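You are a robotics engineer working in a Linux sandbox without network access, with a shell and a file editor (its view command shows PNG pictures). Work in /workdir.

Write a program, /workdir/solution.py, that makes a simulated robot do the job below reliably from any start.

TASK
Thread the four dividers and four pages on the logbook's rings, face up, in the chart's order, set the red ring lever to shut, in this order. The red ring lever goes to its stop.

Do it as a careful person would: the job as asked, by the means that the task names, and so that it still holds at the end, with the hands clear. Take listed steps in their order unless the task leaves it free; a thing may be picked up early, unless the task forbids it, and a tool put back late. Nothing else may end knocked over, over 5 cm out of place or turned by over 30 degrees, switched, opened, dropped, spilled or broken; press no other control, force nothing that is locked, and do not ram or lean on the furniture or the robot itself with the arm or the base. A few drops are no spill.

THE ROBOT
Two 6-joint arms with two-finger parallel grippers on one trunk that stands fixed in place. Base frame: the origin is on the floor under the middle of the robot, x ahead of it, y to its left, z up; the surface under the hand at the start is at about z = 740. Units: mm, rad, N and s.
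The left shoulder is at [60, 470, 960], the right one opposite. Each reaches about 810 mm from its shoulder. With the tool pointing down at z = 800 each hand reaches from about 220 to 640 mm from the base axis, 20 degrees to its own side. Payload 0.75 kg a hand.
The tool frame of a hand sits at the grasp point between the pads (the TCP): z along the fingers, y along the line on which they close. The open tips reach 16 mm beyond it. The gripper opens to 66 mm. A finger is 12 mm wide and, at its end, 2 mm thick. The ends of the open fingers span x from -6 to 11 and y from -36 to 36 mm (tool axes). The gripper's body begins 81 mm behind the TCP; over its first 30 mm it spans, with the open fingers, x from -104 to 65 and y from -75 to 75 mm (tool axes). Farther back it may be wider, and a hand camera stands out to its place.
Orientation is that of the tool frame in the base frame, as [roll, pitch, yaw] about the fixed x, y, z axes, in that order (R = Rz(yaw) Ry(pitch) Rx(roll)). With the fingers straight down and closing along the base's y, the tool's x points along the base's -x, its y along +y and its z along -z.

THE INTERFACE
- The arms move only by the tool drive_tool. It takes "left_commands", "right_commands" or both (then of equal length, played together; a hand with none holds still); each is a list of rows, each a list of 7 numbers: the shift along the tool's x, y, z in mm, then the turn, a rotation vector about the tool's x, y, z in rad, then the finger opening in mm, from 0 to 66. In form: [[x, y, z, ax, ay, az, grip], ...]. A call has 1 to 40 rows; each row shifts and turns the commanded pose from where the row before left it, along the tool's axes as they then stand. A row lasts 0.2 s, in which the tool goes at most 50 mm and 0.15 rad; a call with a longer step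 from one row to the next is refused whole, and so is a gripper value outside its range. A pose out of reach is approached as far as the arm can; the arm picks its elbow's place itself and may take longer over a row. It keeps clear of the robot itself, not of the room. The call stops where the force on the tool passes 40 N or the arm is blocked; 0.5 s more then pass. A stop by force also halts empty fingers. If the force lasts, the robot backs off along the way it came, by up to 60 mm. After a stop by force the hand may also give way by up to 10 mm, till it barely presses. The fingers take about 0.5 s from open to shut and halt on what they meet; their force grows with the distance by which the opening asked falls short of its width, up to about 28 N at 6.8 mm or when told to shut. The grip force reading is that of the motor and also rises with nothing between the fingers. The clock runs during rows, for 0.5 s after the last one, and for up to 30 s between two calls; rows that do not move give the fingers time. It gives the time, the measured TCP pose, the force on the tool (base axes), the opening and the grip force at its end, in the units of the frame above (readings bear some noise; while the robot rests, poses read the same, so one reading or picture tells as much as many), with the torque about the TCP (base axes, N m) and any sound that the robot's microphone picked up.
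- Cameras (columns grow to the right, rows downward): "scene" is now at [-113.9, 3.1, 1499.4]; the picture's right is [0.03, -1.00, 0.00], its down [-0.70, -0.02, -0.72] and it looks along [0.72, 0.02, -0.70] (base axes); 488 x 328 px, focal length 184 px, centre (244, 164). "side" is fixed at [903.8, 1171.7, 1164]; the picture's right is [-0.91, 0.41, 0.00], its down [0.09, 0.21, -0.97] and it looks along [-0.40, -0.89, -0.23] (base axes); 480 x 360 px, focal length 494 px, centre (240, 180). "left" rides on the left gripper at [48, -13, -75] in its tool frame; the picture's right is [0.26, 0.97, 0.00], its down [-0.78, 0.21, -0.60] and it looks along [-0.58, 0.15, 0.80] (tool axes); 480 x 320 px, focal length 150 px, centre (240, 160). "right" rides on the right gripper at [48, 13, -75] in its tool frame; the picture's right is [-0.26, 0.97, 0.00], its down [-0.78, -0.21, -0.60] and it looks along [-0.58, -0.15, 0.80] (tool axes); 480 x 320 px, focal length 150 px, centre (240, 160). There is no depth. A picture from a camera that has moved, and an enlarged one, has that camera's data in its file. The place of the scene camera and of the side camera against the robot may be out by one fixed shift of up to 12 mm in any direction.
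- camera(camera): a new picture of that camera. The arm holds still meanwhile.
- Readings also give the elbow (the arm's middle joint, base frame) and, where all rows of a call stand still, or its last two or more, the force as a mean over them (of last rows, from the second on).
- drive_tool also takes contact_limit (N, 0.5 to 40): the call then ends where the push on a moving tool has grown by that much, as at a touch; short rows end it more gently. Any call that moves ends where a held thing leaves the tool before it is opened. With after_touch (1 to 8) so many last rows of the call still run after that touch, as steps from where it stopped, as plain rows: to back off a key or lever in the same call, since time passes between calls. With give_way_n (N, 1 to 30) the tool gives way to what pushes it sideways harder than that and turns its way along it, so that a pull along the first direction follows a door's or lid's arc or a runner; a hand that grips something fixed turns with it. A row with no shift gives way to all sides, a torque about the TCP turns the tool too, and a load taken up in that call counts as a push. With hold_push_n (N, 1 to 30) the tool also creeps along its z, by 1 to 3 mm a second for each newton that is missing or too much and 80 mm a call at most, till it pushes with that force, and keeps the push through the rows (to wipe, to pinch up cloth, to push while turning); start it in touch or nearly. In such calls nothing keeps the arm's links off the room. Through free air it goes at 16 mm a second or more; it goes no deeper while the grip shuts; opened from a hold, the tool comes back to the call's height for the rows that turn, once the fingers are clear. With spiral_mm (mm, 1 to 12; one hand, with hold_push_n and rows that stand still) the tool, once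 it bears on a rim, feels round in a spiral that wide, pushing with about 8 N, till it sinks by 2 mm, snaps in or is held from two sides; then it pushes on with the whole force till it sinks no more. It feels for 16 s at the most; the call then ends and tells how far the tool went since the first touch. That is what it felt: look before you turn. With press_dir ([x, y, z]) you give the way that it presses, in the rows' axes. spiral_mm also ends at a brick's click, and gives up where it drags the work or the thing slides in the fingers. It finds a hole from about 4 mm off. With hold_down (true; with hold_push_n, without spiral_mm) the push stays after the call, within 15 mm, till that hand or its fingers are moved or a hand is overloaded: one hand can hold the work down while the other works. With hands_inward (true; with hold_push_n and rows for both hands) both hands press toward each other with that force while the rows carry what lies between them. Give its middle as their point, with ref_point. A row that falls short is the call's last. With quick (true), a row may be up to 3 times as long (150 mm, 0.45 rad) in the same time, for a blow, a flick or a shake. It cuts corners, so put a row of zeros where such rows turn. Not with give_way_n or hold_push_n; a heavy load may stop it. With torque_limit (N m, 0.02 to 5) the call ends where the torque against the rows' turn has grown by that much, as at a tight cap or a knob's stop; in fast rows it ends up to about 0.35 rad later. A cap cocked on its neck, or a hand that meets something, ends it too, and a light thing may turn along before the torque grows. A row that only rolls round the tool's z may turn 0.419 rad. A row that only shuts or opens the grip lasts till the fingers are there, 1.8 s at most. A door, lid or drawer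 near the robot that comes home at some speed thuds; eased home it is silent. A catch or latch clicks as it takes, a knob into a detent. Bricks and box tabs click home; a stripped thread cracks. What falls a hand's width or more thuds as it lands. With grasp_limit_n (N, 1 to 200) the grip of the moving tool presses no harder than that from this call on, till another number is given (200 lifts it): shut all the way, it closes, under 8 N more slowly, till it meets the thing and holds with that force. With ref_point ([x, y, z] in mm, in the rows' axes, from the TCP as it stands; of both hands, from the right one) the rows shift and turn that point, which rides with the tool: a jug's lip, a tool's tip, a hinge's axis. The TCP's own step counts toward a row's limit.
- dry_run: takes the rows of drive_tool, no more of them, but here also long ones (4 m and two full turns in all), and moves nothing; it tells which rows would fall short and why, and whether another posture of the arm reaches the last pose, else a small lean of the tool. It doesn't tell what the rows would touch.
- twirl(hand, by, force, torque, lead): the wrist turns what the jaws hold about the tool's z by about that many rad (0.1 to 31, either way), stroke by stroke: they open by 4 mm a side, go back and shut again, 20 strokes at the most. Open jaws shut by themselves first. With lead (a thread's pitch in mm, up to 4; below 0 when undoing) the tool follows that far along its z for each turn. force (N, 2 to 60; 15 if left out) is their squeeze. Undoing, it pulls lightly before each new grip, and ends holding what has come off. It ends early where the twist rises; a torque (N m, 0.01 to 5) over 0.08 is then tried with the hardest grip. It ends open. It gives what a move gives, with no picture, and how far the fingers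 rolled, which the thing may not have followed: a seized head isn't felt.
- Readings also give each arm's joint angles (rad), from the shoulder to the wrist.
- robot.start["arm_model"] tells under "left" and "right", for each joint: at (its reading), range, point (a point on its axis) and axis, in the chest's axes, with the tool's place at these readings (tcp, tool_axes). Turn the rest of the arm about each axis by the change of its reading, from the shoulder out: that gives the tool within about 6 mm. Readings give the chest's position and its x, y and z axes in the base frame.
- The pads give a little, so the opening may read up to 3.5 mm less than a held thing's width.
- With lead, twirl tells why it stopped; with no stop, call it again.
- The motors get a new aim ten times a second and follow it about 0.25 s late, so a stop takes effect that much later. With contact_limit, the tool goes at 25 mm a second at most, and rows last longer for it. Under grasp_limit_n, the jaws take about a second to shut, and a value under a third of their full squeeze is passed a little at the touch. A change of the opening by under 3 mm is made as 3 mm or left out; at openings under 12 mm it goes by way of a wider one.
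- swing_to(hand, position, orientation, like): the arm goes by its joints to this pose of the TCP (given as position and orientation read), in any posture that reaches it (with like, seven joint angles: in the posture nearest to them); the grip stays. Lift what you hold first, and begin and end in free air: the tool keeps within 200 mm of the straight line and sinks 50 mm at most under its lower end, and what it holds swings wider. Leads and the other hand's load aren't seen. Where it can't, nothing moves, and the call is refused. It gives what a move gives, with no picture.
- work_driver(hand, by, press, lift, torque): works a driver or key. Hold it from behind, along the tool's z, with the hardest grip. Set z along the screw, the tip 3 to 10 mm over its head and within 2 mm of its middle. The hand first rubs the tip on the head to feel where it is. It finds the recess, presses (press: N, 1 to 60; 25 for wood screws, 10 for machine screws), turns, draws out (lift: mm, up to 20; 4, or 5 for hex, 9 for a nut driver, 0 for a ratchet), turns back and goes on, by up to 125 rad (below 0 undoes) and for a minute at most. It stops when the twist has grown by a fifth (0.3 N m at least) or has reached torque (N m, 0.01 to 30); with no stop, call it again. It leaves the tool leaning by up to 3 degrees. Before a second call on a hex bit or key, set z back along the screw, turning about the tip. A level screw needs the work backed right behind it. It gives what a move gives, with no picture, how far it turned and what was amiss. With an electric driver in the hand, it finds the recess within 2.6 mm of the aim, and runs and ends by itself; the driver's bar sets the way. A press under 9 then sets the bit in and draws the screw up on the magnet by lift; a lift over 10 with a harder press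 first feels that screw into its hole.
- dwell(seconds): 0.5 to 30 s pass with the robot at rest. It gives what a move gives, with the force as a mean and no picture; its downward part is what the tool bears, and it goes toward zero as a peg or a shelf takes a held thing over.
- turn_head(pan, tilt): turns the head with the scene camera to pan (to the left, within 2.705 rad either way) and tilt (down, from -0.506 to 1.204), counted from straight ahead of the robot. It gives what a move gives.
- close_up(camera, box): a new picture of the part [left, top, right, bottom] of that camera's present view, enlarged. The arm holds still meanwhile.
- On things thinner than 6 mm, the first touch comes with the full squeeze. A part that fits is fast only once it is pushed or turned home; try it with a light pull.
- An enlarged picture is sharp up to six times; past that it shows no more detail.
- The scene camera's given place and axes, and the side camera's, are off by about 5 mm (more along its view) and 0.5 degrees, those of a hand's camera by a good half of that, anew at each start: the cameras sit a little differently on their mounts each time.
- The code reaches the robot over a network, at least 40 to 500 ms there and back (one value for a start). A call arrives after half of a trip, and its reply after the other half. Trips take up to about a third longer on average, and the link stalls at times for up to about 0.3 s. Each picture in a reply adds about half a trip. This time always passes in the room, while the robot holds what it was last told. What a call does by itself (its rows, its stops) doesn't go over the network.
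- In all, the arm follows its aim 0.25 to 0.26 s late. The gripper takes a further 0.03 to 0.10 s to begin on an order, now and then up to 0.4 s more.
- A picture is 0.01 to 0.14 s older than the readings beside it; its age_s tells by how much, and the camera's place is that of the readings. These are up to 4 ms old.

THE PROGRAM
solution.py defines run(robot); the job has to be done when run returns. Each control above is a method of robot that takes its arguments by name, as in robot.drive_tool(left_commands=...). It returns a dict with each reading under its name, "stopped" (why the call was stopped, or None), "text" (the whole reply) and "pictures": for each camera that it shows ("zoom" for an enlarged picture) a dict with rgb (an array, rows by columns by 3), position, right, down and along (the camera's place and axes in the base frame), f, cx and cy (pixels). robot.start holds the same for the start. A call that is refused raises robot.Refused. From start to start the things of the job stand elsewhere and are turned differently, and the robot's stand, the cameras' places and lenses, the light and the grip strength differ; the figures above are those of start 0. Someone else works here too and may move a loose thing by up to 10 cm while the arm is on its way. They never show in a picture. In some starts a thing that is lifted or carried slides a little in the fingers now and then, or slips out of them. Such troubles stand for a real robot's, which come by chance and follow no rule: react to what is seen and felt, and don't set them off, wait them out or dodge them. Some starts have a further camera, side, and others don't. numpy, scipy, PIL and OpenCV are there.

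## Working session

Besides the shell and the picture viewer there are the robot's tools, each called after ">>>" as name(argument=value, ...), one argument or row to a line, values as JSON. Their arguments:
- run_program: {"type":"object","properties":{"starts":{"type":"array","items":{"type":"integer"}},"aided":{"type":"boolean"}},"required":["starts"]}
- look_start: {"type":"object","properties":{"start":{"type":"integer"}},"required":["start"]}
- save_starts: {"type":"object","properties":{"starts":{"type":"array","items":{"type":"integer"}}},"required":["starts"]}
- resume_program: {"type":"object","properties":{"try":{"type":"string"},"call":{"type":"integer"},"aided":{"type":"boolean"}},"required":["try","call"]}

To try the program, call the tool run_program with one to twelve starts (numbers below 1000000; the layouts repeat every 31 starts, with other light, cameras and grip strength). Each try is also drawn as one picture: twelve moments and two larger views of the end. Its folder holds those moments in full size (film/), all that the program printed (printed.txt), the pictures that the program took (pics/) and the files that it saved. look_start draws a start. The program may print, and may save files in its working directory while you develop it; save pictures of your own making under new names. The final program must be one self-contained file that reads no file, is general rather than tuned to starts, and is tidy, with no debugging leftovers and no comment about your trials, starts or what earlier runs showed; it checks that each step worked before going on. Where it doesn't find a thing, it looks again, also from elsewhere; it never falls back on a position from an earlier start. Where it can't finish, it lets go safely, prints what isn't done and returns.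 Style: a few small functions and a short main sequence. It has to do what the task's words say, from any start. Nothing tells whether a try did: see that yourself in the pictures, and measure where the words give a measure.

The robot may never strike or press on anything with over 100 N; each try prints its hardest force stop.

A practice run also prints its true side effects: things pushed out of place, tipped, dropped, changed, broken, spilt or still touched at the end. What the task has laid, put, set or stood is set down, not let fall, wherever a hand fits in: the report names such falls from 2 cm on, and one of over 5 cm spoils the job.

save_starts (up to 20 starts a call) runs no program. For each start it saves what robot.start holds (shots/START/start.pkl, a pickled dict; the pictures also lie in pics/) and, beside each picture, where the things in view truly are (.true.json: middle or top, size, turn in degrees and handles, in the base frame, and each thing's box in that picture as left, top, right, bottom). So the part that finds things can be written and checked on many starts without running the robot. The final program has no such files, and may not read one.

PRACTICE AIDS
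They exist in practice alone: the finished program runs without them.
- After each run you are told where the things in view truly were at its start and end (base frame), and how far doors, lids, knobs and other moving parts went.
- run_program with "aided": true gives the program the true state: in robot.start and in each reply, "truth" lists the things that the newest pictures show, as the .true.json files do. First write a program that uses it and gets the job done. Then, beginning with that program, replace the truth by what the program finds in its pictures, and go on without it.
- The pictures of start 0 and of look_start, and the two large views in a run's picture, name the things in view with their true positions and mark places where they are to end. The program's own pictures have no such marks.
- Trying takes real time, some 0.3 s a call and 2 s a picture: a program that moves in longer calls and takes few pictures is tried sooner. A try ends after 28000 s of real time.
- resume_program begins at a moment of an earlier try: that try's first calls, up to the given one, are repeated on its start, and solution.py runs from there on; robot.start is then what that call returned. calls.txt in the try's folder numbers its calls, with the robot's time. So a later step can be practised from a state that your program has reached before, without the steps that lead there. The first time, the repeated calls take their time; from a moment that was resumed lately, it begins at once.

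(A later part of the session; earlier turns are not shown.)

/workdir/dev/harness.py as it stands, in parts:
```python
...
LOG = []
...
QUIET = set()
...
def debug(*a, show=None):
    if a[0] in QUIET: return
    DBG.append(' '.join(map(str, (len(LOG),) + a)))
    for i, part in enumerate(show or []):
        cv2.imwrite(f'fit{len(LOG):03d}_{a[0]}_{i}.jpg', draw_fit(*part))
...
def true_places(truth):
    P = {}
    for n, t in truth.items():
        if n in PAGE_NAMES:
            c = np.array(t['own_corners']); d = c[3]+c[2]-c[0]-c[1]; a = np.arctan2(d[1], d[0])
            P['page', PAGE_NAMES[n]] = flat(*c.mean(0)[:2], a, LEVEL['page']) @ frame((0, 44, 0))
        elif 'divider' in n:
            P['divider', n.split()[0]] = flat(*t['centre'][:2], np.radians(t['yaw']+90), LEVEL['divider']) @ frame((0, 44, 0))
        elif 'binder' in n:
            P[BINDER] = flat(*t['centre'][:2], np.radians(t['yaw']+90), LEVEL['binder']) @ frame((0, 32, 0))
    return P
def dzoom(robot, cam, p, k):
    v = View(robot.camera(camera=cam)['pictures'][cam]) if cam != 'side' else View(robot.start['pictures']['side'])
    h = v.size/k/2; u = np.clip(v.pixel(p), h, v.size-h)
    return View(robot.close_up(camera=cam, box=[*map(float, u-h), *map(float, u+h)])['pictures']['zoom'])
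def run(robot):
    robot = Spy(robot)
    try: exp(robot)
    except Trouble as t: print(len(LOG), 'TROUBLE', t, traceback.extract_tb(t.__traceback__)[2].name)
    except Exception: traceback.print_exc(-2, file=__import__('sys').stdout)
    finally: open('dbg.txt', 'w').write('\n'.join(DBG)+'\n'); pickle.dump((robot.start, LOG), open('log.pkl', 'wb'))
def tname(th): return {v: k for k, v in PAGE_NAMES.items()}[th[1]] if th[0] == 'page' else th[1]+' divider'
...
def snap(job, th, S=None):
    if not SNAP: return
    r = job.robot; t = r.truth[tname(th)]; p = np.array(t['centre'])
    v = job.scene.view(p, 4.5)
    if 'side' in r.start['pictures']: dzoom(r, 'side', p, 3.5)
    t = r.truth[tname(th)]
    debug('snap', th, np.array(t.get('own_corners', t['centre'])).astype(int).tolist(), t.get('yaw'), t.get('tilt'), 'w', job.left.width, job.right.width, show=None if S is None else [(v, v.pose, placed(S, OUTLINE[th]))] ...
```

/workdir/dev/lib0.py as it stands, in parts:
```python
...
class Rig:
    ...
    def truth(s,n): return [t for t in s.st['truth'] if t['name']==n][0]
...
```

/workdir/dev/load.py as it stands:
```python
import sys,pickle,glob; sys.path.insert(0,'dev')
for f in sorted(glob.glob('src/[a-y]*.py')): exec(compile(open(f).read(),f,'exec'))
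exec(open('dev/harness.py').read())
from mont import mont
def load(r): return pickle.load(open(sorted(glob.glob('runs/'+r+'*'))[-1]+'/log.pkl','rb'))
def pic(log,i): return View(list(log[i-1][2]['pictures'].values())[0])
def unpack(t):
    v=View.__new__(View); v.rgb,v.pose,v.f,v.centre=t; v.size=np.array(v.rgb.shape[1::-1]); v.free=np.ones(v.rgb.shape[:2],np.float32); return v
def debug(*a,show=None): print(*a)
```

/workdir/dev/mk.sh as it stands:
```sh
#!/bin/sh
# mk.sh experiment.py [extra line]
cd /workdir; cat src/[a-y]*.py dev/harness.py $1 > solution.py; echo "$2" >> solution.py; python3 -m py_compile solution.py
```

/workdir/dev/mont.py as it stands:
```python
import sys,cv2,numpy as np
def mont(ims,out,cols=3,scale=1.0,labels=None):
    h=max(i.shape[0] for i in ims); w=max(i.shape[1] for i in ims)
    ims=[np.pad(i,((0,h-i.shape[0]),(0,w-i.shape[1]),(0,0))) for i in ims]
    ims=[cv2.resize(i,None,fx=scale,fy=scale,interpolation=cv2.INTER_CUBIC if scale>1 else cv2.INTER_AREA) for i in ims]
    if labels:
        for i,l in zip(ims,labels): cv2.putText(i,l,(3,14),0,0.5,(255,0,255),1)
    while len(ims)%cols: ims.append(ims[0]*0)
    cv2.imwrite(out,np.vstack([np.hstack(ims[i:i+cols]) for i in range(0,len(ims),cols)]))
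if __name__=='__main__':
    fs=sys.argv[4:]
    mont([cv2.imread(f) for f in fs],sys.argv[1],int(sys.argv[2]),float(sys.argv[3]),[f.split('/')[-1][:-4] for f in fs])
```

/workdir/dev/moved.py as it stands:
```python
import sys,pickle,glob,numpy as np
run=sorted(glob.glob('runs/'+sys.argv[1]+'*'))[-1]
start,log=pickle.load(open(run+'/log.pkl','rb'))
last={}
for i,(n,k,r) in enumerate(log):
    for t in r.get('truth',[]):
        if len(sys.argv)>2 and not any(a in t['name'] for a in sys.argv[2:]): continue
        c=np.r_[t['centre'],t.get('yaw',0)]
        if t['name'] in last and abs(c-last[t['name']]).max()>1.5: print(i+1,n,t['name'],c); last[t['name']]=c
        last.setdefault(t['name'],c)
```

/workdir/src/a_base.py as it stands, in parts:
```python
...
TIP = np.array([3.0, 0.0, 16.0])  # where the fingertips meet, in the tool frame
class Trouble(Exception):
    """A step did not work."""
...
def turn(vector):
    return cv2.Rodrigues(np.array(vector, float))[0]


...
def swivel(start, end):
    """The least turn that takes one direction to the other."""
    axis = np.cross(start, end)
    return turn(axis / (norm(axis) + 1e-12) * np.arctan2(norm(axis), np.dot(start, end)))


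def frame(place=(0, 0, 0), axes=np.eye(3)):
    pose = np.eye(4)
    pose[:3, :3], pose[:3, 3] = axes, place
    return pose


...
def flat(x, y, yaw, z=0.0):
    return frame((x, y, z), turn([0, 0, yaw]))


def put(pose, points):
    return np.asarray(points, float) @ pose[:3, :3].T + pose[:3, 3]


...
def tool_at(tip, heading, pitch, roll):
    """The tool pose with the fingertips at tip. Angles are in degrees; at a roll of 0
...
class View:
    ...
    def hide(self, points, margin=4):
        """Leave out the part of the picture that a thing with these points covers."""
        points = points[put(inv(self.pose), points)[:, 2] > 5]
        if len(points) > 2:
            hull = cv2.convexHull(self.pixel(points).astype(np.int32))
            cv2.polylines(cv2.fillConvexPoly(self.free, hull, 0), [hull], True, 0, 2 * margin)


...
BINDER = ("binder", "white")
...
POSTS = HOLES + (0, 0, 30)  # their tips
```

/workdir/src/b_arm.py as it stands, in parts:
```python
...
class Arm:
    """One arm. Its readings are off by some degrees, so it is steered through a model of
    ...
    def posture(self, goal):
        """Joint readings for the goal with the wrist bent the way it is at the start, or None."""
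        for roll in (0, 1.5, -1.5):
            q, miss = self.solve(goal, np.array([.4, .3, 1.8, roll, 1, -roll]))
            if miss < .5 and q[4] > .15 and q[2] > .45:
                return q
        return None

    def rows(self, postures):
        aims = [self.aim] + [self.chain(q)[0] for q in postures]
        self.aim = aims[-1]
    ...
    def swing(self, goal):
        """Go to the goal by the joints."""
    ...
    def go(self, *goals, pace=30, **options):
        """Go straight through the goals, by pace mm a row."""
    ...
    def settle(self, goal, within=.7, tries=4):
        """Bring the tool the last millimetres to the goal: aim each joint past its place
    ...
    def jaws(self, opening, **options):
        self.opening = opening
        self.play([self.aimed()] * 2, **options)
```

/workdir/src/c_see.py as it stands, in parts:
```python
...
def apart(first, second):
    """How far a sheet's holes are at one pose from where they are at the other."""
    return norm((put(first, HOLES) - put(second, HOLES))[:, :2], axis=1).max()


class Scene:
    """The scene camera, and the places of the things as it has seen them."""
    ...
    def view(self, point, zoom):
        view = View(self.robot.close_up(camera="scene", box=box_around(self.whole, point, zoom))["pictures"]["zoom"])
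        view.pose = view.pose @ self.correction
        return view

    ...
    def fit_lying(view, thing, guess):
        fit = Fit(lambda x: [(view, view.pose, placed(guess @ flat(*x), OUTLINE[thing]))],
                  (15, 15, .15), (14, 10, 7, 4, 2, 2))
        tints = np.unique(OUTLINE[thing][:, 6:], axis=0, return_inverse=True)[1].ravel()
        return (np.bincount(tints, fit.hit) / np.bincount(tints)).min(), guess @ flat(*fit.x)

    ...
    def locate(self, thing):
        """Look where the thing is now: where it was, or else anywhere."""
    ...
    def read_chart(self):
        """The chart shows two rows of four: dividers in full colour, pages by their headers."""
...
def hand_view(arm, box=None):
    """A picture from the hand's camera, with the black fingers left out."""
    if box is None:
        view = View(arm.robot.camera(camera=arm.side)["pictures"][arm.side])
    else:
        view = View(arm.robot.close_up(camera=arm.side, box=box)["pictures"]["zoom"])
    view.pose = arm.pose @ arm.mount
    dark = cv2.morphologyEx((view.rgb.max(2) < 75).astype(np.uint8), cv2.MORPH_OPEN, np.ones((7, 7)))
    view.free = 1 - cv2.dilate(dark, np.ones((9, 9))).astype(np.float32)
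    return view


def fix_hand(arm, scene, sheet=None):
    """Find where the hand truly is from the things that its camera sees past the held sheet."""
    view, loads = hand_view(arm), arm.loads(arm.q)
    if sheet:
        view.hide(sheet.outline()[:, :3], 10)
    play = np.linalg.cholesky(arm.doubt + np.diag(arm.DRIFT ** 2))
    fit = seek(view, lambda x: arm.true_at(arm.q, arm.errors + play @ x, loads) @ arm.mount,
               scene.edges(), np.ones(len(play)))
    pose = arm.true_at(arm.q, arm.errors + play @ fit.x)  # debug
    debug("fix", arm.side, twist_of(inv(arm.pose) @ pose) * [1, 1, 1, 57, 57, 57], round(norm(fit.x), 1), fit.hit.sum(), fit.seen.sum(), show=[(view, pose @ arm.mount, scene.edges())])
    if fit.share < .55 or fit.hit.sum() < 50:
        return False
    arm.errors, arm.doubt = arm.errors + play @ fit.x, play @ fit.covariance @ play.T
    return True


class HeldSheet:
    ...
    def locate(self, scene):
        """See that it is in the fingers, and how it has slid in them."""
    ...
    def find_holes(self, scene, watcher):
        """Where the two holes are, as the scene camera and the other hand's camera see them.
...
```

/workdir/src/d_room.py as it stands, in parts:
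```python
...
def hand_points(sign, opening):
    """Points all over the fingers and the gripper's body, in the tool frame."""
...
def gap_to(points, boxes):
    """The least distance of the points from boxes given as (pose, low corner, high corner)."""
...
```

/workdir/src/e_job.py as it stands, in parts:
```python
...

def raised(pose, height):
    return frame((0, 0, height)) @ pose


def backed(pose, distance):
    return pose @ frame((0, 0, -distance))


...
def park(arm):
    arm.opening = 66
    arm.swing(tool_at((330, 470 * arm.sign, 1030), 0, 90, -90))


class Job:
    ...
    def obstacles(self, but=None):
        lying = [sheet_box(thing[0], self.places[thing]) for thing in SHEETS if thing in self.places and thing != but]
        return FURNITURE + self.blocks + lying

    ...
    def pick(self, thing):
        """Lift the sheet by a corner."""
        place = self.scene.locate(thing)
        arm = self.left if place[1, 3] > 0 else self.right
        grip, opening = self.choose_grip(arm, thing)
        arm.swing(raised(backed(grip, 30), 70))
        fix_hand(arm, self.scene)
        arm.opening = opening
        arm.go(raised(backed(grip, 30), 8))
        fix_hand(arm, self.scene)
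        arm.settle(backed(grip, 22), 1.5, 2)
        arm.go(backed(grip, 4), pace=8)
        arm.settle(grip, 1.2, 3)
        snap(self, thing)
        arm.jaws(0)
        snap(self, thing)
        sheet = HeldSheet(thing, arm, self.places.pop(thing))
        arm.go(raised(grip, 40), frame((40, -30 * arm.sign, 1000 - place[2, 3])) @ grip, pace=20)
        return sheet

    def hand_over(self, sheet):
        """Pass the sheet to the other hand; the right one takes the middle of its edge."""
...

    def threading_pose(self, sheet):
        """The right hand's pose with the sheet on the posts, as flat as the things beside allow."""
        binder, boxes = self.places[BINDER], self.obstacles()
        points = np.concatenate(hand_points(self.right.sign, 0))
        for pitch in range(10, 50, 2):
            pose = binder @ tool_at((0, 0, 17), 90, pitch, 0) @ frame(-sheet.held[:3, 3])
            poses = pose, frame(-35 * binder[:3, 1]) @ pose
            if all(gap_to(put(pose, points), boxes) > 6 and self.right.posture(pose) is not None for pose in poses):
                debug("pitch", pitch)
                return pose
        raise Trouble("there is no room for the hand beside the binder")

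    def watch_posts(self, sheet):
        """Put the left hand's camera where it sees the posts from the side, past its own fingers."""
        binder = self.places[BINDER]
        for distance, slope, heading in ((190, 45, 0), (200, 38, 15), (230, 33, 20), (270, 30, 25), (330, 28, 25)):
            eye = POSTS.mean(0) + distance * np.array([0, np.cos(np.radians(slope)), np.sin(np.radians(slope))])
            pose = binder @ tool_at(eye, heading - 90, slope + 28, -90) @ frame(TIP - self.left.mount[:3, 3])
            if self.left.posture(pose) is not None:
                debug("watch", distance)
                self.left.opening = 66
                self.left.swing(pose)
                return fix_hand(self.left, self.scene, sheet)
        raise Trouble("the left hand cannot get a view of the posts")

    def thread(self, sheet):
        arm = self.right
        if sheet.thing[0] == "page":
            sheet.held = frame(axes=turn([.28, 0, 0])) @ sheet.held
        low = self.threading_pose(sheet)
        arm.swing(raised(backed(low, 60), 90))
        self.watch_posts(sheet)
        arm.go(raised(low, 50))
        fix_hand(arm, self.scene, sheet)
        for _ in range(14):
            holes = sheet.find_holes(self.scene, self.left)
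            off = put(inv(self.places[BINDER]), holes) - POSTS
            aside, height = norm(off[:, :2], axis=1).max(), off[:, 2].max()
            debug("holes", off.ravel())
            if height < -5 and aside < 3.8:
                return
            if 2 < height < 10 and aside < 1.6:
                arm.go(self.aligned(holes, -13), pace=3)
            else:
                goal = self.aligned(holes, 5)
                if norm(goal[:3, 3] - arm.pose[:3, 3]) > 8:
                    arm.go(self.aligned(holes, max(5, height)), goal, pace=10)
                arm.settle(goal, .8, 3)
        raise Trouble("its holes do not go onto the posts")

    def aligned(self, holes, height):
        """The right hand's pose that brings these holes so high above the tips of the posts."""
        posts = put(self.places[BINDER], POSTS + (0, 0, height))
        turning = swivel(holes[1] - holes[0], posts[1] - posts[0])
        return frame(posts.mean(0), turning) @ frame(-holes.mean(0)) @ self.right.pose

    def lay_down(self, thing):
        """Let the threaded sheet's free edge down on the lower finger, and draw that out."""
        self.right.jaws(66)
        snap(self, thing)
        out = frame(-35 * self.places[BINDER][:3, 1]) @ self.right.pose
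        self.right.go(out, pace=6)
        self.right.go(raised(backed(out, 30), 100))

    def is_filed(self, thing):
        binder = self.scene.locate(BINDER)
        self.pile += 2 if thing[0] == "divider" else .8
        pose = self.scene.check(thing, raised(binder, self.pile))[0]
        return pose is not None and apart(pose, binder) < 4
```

View /tmp/a.png

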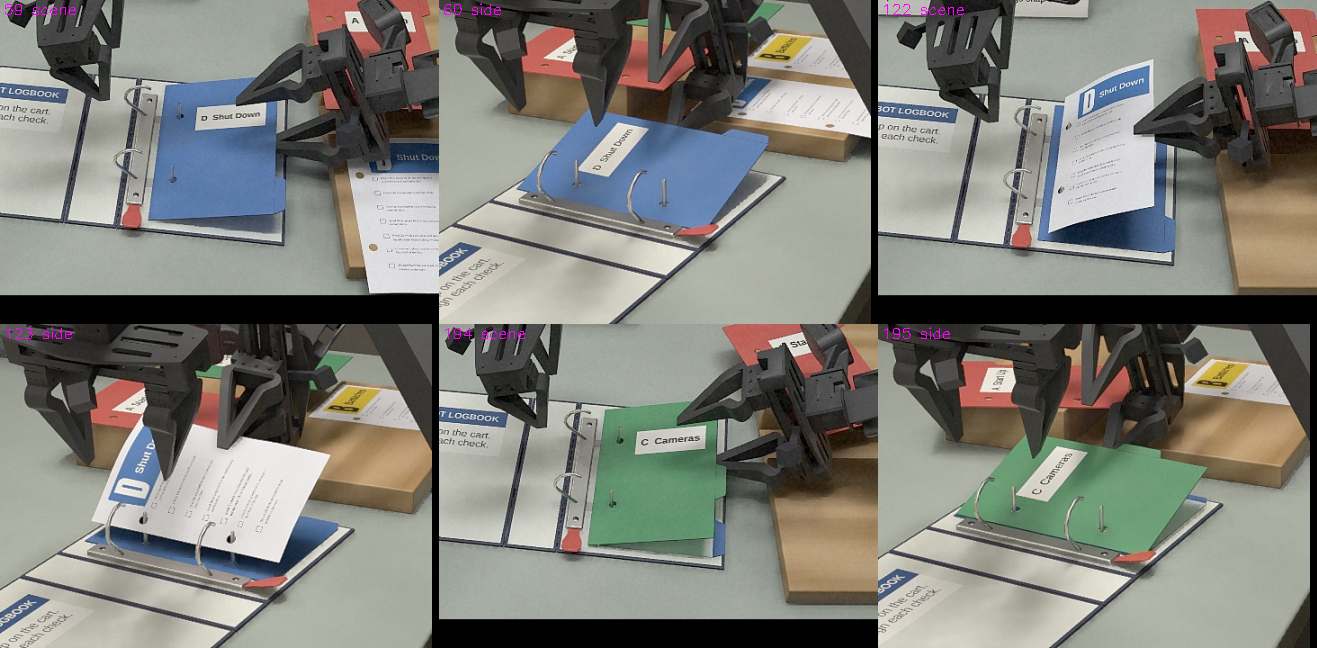

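```bash
cd /workdir && python3 dev/moved.py 016 "red div" binder | head -20; python3 dev/moved.py 016 "green div" | head -5; cd runs/016*/; python3 ../../dev/mont.py /tmp/a.png 3 0.5 fit135* fit137* fit150* fit158* fit178*
```

```text
124 drive_tool red divider [ 569. -249.  794.  -88.]
127 drive_tool red divider [ 566. -248.  805.  -75.]
128 drive_tool red divider [ 571. -247.  786.  -70.]
144 drive_tool green divider [ 552. -412.  789.  -89.]
145 drive_tool green divider [ 576. -394.  933.  -85.]
146 drive_tool green divider [355. -18. 931. -90.]
153 drive_tool green divider [358. -18. 930. -92.]
156 drive_tool green divider [355. -17. 925. -90.]
```

View /tmp/a.png

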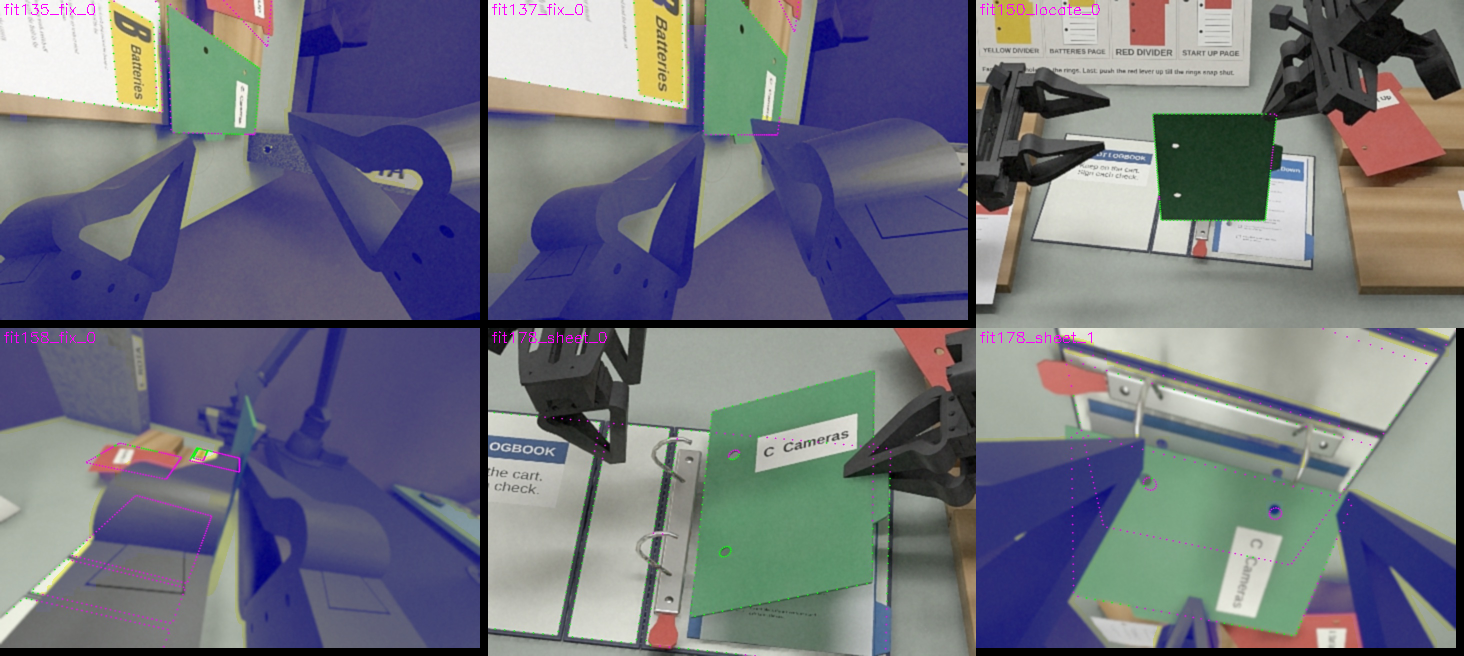

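```bash
cd /workdir && python3 - <<'EOF'
c=open('src/c_see.py').read()
c=c.replace('''    dark = cv2.morphologyEx((view.rgb.max(2) < 75).astype(np.uint8), cv2.MORPH_OPEN, np.ones((7, 7)))
    view.free = 1 - cv2.dilate(dark, np.ones((9, 9))).astype(np.float32)
''','''    dark = cv2.morphologyEx((view.rgb.max(2) < 60).astype(np.uint8), cv2.MORPH_OPEN, np.ones((7, 7)))
    view.free = 1 - cv2.dilate(dark, np.ones((9, 9))).astype(np.float32)
    fingers = hand_points(arm.sign, arm.width)[0]
    view.hide(put(arm.pose, fingers[::2]))
    view.hide(put(arm.pose, fingers[1::2]))
''')
c=c.replace('''    """Find where the hand truly is from the things that its camera sees past the held sheet."""''','''    """Find where the hand truly is from the things that its camera sees past the held sheet.
    Gives the picture, or None if it does not match them."""''')
c=c.replace('''        return False
    arm.errors, arm.doubt = arm.errors + play @ fit.x, play @ fit.covariance @ play.T
    return True''','''        return None
    arm.errors, arm.doubt = arm.errors + play @ fit.x, play @ fit.covariance @ play.T
    view.pose = arm.pose @ arm.mount
    return view''')
c=c.replace("return (np.bincount(tints, fit.hit) / np.bincount(tints)).min(), guess @ flat(*fit.x)",
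"""expected = np.maximum(np.bincount(tints, fit.seen), np.bincount(tints) / 2)
        return (np.bincount(tints, fit.hit) / expected).min(), guess @ flat(*fit.x)""")
open('src/c_see.py','w').write(c)
e=open('src/e_job.py').read()
e=e.replace('''        fix_hand(arm, self.scene)
        arm.settle(backed(grip, 22), 1.5, 2)''','''        view = fix_hand(arm, self.scene)
        share, seen = Scene.fit_lying(view, thing, place) if view else (0, place)
        debug("target", round(share, 2), round(apart(seen, place), 1))
        if share < .45 or apart(seen, place) > 5:
            raise Trouble("it is not where it was seen")
        arm.settle(backed(grip, 22), 1.5, 2)''')
a=e.index("    def threading_pose"); b=e.index("    def watch_posts")
e=e[:a]+'''    def first_clear(self, ways):
        """The first of these lists of poses that the open right hand reaches with room to spare."""
        points, boxes = np.concatenate(hand_points(self.right.sign, RELEASE)), self.obstacles()
        for poses in ways:
            if all(gap_to(put(pose, points), boxes) > 10 and self.right.posture(pose) is not None for pose in poses):
                debug("pitch", round(-np.degrees(np.arcsin(poses[0][2, 2]))))
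                return poses
        raise Trouble("there is no room for the hand beside the binder")

'''+e[b:]
e=e.replace("slope + 28","slope + 10")
a=e.index("    def thread"); b=e.index("    def is_filed")
e=e[:a]+'''    def thread(self, sheet):
        arm = self.right
        if sheet.thing[0] == "page":
            sheet.held = frame(axes=turn([.28, 0, 0])) @ sheet.held
        above = self.places[BINDER] @ tool_at((0, -5, 72), 90, 28, 0) @ frame(-sheet.held[:3, 3])
        arm.swing(raised(backed(above, 60), 40))
        self.watch_posts(sheet)
        arm.go(above)
        fix_hand(arm, self.scene, sheet)
        holes = sheet.find_holes(self.scene, self.left)
        low, = self.first_clear([self.aligned(holes, -13, tilt)] for tilt in np.arange(-.25, .3, .025))
        arm.go(raised(low, 50), raised(low, 24), pace=10)
        for _ in range(12):
            holes = sheet.find_holes(self.scene, self.left)
            off = put(inv(self.places[BINDER]), holes) - POSTS
            aside, height = norm(off[:, :2], axis=1).max(), off[:, 2].max()
            debug("holes", off.ravel())
            if height < -5 and aside < 3.8:
                return
            if height < 10 and aside < 1.6:
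                arm.go(self.aligned(holes, -13), pace=3)
            else:
                arm.settle(self.aligned(holes, 6), .8, 3)
        raise Trouble("its holes do not go onto the posts")

    def aligned(self, holes, height, tilt=0):
        """The right hand's pose that brings these holes so high above the tips of the posts."""
        posts = put(self.places[BINDER], POSTS + (0, 0, height))
        turning = turn(-tilt * self.places[BINDER][:3, 0]) @ swivel(holes[1] - holes[0], posts[1] - posts[0])
        return frame(posts.mean(0), turning) @ frame(-holes.mean(0)) @ self.right.pose

    def lay_down(self, thing):
        """Let the threaded sheet's free edge down on the lower finger, and draw that out."""
        poses = self.first_clear(
            [self.places[BINDER] @ tool_at((0, y, self.pile + 16), 90, pitch, 0) @ frame((0, RELEASE / 2, 0))
             for y in (-90, -118)] for pitch in range(26, 70, 2))
        self.right.jaws(RELEASE)
        self.right.go(poses[0], pace=8)
        snap(self, thing)
        self.right.go(poses[1], pace=8)
        self.right.go(raised(backed(poses[1], 30), 100))

'''+e[b:]+'''
    def shut_rings(self):
        """Slip the lower finger under the lever's end and follow its arc."""
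        arm, binder = self.right, self.scene.locate(BINDER)
        arc = [(-112, 33, 3), (-95, 33, 3)] + [PIVOT + 25 * np.array([-np.cos(a), 0, np.sin(a)]) for a in np.radians([15, 30, 45, 62])]
        poses = [binder @ tool_at(tip, 45, 38, 0) @ frame((0, 33, 0)) for tip in arc]
        arm.opening = 66
        arm.swing(raised(poses[0], 70))
        fix_hand(arm, self.scene)
        arm.go(raised(poses[0], 14))
        fix_hand(arm, self.scene)
        arm.settle(poses[0], 1.2, 3)
        for pose in poses[1:]:
            arm.go(pose, pace=3)
            lever_snap(self, pose)
        arm.go(backed(poses[-1], 30), raised(backed(poses[-1], 40), 100))
'''
e=e.replace("\n\n\ndef raised","\nRELEASE = 54\nPIVOT = np.array([-71, 32, 3.4])  # of the lever, in the binder's frame\n\n\ndef raised")
open('src/e_job.py','w').write(e)
h=open('dev/harness.py').read()
h+='''
def lever_snap(job, goal):
    r = job.robot; B = job.places[BINDER]; p = put(B, (-80, 32, 20))
    job.scene.view(p, 6)
    if 'side' in r.start['pictures']: dzoom(r, 'side', p, 6)
    r.camera(camera='right')
    debug('lever', put(inv(B) @ job.right.pose, TIP - (0, 33, 0)), job.right.force, r.truth['red ring lever'].get('now'), r.truth['logbook binder']['centre'], r.truth['logbook binder']['yaw'])
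TRACK = []
_play = Arm.play
def play(self, postures, **k):
    try: _play(self, postures, **k)
    finally: TRACK.append((len(LOG), self.side, self.pose, self.opening, self.errors.copy()))
Arm.play = play
'''
h=h.replace("pickle.dump((robot.start, LOG)","pickle.dump(TRACK, open('track.pkl', 'wb')); pickle.dump((robot.start, LOG)")
open('dev/harness.py','w').write(h)
EOF
cat > dev/e10.py <<'EOF'
SNAP = False
def exp(robot):
    global SNAP
    QUIET.add('check')
    j = Job(robot)
    QUIET.clear()
    for th in j.scene.read_chart():
        sheet = j.hand_over(j.pick(th))
        if sheet.arm is j.left: sheet = j.hand_over(sheet)
        j.thread(sheet); snap(j, th)
        j.lay_down(th)
        park(j.left); park(j.right)
        ok = j.is_filed(th); print(len(LOG), ok, end='; ')
        if not ok: return
    j.shut_rings(); park(j.right); lever_snap(j, None)
EOF
dev/mk.sh dev/e10.py
```

```text
(no output)
```

>>> run_program(
  starts=[1],
  aided=true,
)

```text
start 1: the program ran to its end; ended at 212 s after 160 calls; force stops 0; side effects: log page is still touched; picture: runs/017_start1/film.png
truly, at the start (base frame, mm): blue divider middle [564.0, 289.0, 786.0], turned -91.0 degrees; shut down page middle [380.0, -254.0, 762.0], its own corners [[294.0, -204.0, 761.0], [294.0, -312.0, 762.0], [465.0, -312.0, 762.0], [465.0, -204.0, 762.0]], 100% lying open; green divider middle [547.0, -414.0, 786.0], turned -90.0 degrees; cameras page middle [380.0, 436.0, 762.0], its own corners [[295.0, 486.0, 761.0], [295.0, 378.0, 761.0], [466.0, 378.0, 762.0], [466.0, 486.0, 762.0]], 100% lying open; yellow divider middle [547.0, 438.0, 786.0], turned -87.0 degrees; batteries page middle [380.0, -388.0, 762.0], its own corners [[294.0, -338.0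, 761.0], [294.0, -446.0, 761.0], [465.0, -446.0, 762.0], [465.0, -338.0, 762.0]], 100% lying open; red divider middle [568.0, -250.0, 786.0], turned -90.0 degrees; start up page middle [380.0, 302.0, 762.0], its own corners [[295.0, 352.0, 761.0], [295.0, 244.0, 761.0], [466.0, 244.0, 762.0], [466.0, 352.0, 762.0]], 100% lying open; logbook binder middle [458.0, -73.0, 756.0], turned -97.0 degrees; red ring lever middle [380.0, 1.0, 751.0], turned to 45.0 degrees (shut 0.0, open 45.0); logbook ring bow middle [467.0, 4.0, 774.0], turned to 45.0 degrees (shut 0.0, open 45.0); logbook spine middle [470.0, 30.0, 741.0], turned to -0.0 degrees (shut 90.0, open 0.0); logbook front cover middle [482.0, 131.0, 741.0], turned to -0.0 degrees (shut 90.0, open 0.0)
truly, at the end (base frame, mm): blue divider middle [459.0, -83.0, 744.0], turned -96.0 degrees; shut down page middle [461.0, -75.0, 795.0], its own corners [[382.0, -33.0, 755.0], [376.0, -128.0, 805.0], [540.0, -130.0, 831.0], [548.0, -47.0, 762.0]], 89% lying open; green divider middle [547.0, -414.0, 786.0], turned -90.0 degrees; cameras page middle [380.0, 436.0, 762.0], its own corners [[295.0, 486.0, 761.0], [295.0, 378.0, 761.0], [466.0, 378.0, 762.0], [466.0, 486.0, 762.0]], 100% lying open; yellow divider middle [547.0, 438.0, 786.0], turned -87.0 degrees; batteries page middle [380.0, -388.0, 762.0], its own corners [[294.0, -338.0, 761.0], [294.0, -446.0, 761.0], [465.0, -446.0, 762.0], [465.0, -338.0, 762.0]], 100% lying open; red divider middle [568.0, -250.0, 786.0], turned -90.0 degrees; start up page middle [380.0, 302.0, 762.0], its own corners [[295.0, 352.0, 761.0], [295.0, 244.0, 761.0], [466.0, 244.0, 762.0], [466.0, 352.0, 762.0]], 100% lying open; logbook binder middle [459.0, -72.0, 756.0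], turned -97.0 degrees; red ring lever middle [380.0, 2.0, 751.0], turned to 45.0 degrees (shut 0.0, open 45.0); logbook ring bow middle [467.0, 5.0, 774.0], turned to 45.0 degrees (shut 0.0, open 45.0); logbook spine middle [470.0, 30.0, 741.0], turned to -0.0 degrees (shut 90.0, open 0.0); logbook front cover middle [482.0, 132.0, 741.0], turned to -0.0 degrees (shut 90.0, open 0.0); filing chart middle [783.0, 136.0, 873.0], turned -91.0 degrees
truly, parts that move: red ring lever turns from 0 (shut) to 45 (open) degrees: 45 at the start, 45 to 45 on the way, 45 at the end; logbook ring bow turns from 0 (shut) to 45 (open) degrees: 45 at the start, 45 to 45 on the way, 45 at the end; logbook spine turns from 90 (shut) to 0 (open) degrees: -0 at the start, -0 to -0 on the way, -0 at the end; logbook front cover turns from 90 (shut) to 0 (open) degrees: -0 at the start, -0 to -0 on the way, -0 at the end; hole punch lever turns from 0 (shut) to 16 (open) degrees: -0 at the start, -0 to -0 on the way, -0 at the end
65 True; 160 TROUBLE its holes do not go onto the posts thread
```

```bash
cd /workdir; grep -E "holes|lever|pitch|target|locate|watch" runs/017*/dbg.txt | cut -c1-150
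```

```text
20 target 0.98 1.3
33 locate [ 0.1 -2.2  5.5 -0.3  0.1  0. ] 0.89
40 watch 190
46 pitch 35
49 holes [-0.1 -0.9 17.9 -0.6 -0.1 18.1]
54 holes [ 0.   0.4  7.2 -0.  -0.9  5.3]
57 holes [ 0.  -0.3 -9.  -0.3  0.3 -7.6]
57 pitch 56
70 target 0.67 0.3
81 locate [ 0.2  5.1  6.1  0.1 -2.3 -5. ] 0.86
92 locate [ 4.2 -3.2 -1.3 -4.4  0.1  0.2] 0.87
98 watch 190
104 pitch 29
107 holes [-0.8  0.3 17.5 -2.1  0.3 17.5]
112 holes [ 0.2 -0.   6.3 -0.5 -0.7  5.8]
115 holes [-0.1  4.1 -1.7 -1.9  0.9 -9.5]
120 holes [-1.9  4.1 13.6 -1.1  1.4  7.7]
124 holes [ 2.8 -0.   3.2  0.8 -0.9  5.3]
129 holes [2.2 1.  7.1 1.1 2.3 9.8]
134 holes [ 1.7  0.3  6.6 -0.1 -0.8  4.8]
139 holes [-0.8  0.2  5.4 -2.9  0.3  5. ]
144 holes [-2.4 -0.1  7.3 -3.7 -0.2  6.3]
149 holes [ 1.2  1.1  6.8 -0.7  0.8  6.8]
154 holes [ 1.5  0.3  6.3 -0.1  0.2  6.7]
157 holes [ 0.3  4.3 -2.8  2.6  1.8 -4.6]
```

```bash
cd /workdir && awk '$1>=104' runs/017*/dbg.txt | grep sheet | cut -c1-200; cd runs/017*/; python3 ../../dev/mont.py /tmp/a.png 2 0.75 fit112* fit115* fit157*; cd ../..; python3 - <<'EOF'
exec(open('dev/load.py').read())
s,log=load('017')
for i in (104,107,112,115,120,124,129,134,139,144,149,154,157):
    T={t['name']:t for t in log[i-2][2]['truth']}
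    B=true_places({'b binder':T['logbook binder']})[BINDER]
    print(i, put(inv(B),T['shut down page']['own_corners']).round().astype(int).tolist(), T['logbook binder']['centre'])
EOF
```

```text
104 sheet [ 0.  -0.  -0.   0.3  0.1  0.8] 0.93 | [ 0.6  2.3 -0.4 -2.4 -0.6  2.4  0.2 -4.6 -3.6 -0.5] 0.86 [ 0.8 -0.2  0.5 -0.3 -0.   0.4] [16, 32]
107 sheet [-0.  -0.  -0.   0.4  0.2  1.1] 0.92 | [ 0.5  1.2 -0.4  0.   0.1  0.3 -1.   0.4 -0.6  0.6] 0.82 [ 1.2  0.1  0.  -0.1 -0.1  0.3] [17, 28]
112 sheet [ 0.   0.  -0.   0.6  0.1  1.5] 0.9 | [-0.1  0.  -0.5 -0.1 -0.2  0.   0.1 -0.2  0.2 -0.2] 0.8 [ 0.7 -0.2  0.4 -0.1 -0.3  0. ] [16, 28]
115 sheet [ 0.   0.   0.   0.6 -0.1  1.6] 0.88 | [-1.   2.8 -0.6 -1.5  0.8  7.8 -5.   3.1  0.8 -3. ] 0.64 [ 2.   0.6  0.9  0.7 -0.3  0.9] [15, 22]
120 sheet [-0.   0.   0.   0.7 -0.4  2. ] 0.9 | [  1.3  -2.3  -0.3  -5.5  -1.   -0.1 -11.2  -4.7   2.    4.7] 0.58 [ 0.5  0.6  1.   1.3  0.7 -1.6] [16, 19]
124 sheet [-0.  -0.  -0.   0.7 -0.8  2.2] 0.9 | [ 1.4 -2.   1.3 -0.9 -1.4 -4.  -5.3 -3.9 -0.   0.4] 0.6 [ 2.1 -0.4  1.1 -0.6 -0.  -1.9] [16, 18]
129 sheet [ 0.   0.   0.   0.7 -1.4  2.3] 0.89 | [-0.3 -0.3  0.1  0.1  0.1 -0.  -0.5  0.2 -0.1  0. ] 0.65 [ 2.  -0.2  1.2  0.5 -0.1  0.3] [16, 9]
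134 sheet [ 0.  -0.  -0.   0.7 -1.8  2.5] 0.87 | [-0.1  0.6 -0.   0.5  0.  -0.3 -0.5 -0.6  0.2  1.2] 0.65 [ 2.  -0.3  1.3 -0.6  0.2 -1.7] [16, 20]
139 sheet [-0.   0.  -0.   0.6 -2.2  2.6] 0.88 | [-0.2 -0.1 -0.1 -0.3  0.   0.3  0.5  0.3  0.1 -0.4] 0.64 [ 2.  -0.2  1.3 -0.8  0.1 -1.6] [16, 19]
144 sheet [ 0.  -0.   0.  -0.2 -0.3 -0.3] 0.86 | [ 1.4  2.7 -0.8  0.4  0.1  0.6  0.5  1.  -0.3 -0.5] 0.65 [ 2.1 -0.4  1.3  0.1  0.  -2.1] [16, 23]
149 sheet [-0.   0.   0.  -0.2 -0.4 -0.4] 0.86 | [-0.1  0.2 -0.1  0.3  0.   0.1  0.1 -0.4  0.2  0.6] 0.67 [ 2.1 -0.5  1.2 -0.4  0.1 -1.9] [16, 19]
154 sheet [-0.  -0.  -0.  -0.3 -0.6 -0.5] 0.86 | [ 0.6  0.4  0.2  0.  -0.  -0.1 -0.4  0.1 -0.2  0.1] 0.67 [ 2.4 -0.5  1.3  0.  -0.  -2.1] [16, 20]
157 sheet [-0.  -0.  -0.  -0.3 -0.7 -0.4] 0.85 | [-1.6  5.8 -0.7 -1.4 -1.2 -0.8 14.8 -6.7 -4.9 -9.8] 0.59 [-0.1  0.1 -0.2  0.9  1.  -3. ] [16, 14]
104 [[-87, 7, 80], [-85, -77, 148], [85, -78, 142], [82, -2, 66]] [459.0, -72.0, 756.0]
107 [[-87, 6, 41], [-85, -76, 110], [85, -68, 116], [83, 6, 39]] [459.0, -72.0, 756.0]
112 [[-86, 6, 29], [-84, -77, 99], [86, -68, 105], [84, 7, 27]] [459.0, -72.0, 756.0]
115 [[-86, 3, 15], [-83, -71, 92], [87, -74, 79], [81, 2, 3]] [459.0, -72.0, 756.0]
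120 [[-83, 5, 23], [-81, -89, 75], [84, -81, 90], [82, 2, 21]] [459.0, -72.0, 756.0]
124 [[-80, -1, 13], [-78, -95, 65], [85, -81, 92], [86, 2, 22]] [459.0, -72.0, 756.0]
129 [[-82, 0, 18], [-77, -95, 70], [86, -79, 93], [84, 5, 24]] [459.0, -72.0, 756.0]
134 [[-83, 0, 19], [-78, -95, 70], [86, -82, 88], [84, 1, 20]] [459.0, -72.0, 756.0]
139 [[-84, -1, 17], [-80, -95, 68], [83, -80, 89], [81, 3, 21]] [459.0, -72.0, 756.0]
144 [[-84, -1, 17], [-80, -95, 69], [83, -80, 89], [81, 3, 20]] [459.0, -72.0, 756.0]
149 [[-81, 0, 16], [-77, -94, 67], [86, -79, 90], [85, 4, 21]] [459.0, -72.0, 756.0]
154 [[-79, 0, 15], [-76, -95, 66], [87, -80, 90], [86, 3, 21]] [459.0, -72.0, 756.0]
157 [[-84, 7, 14], [-80, -90, 60], [86, -66, 94], [84, 4, 14]] [459.0, -72.0, 756.0]
```

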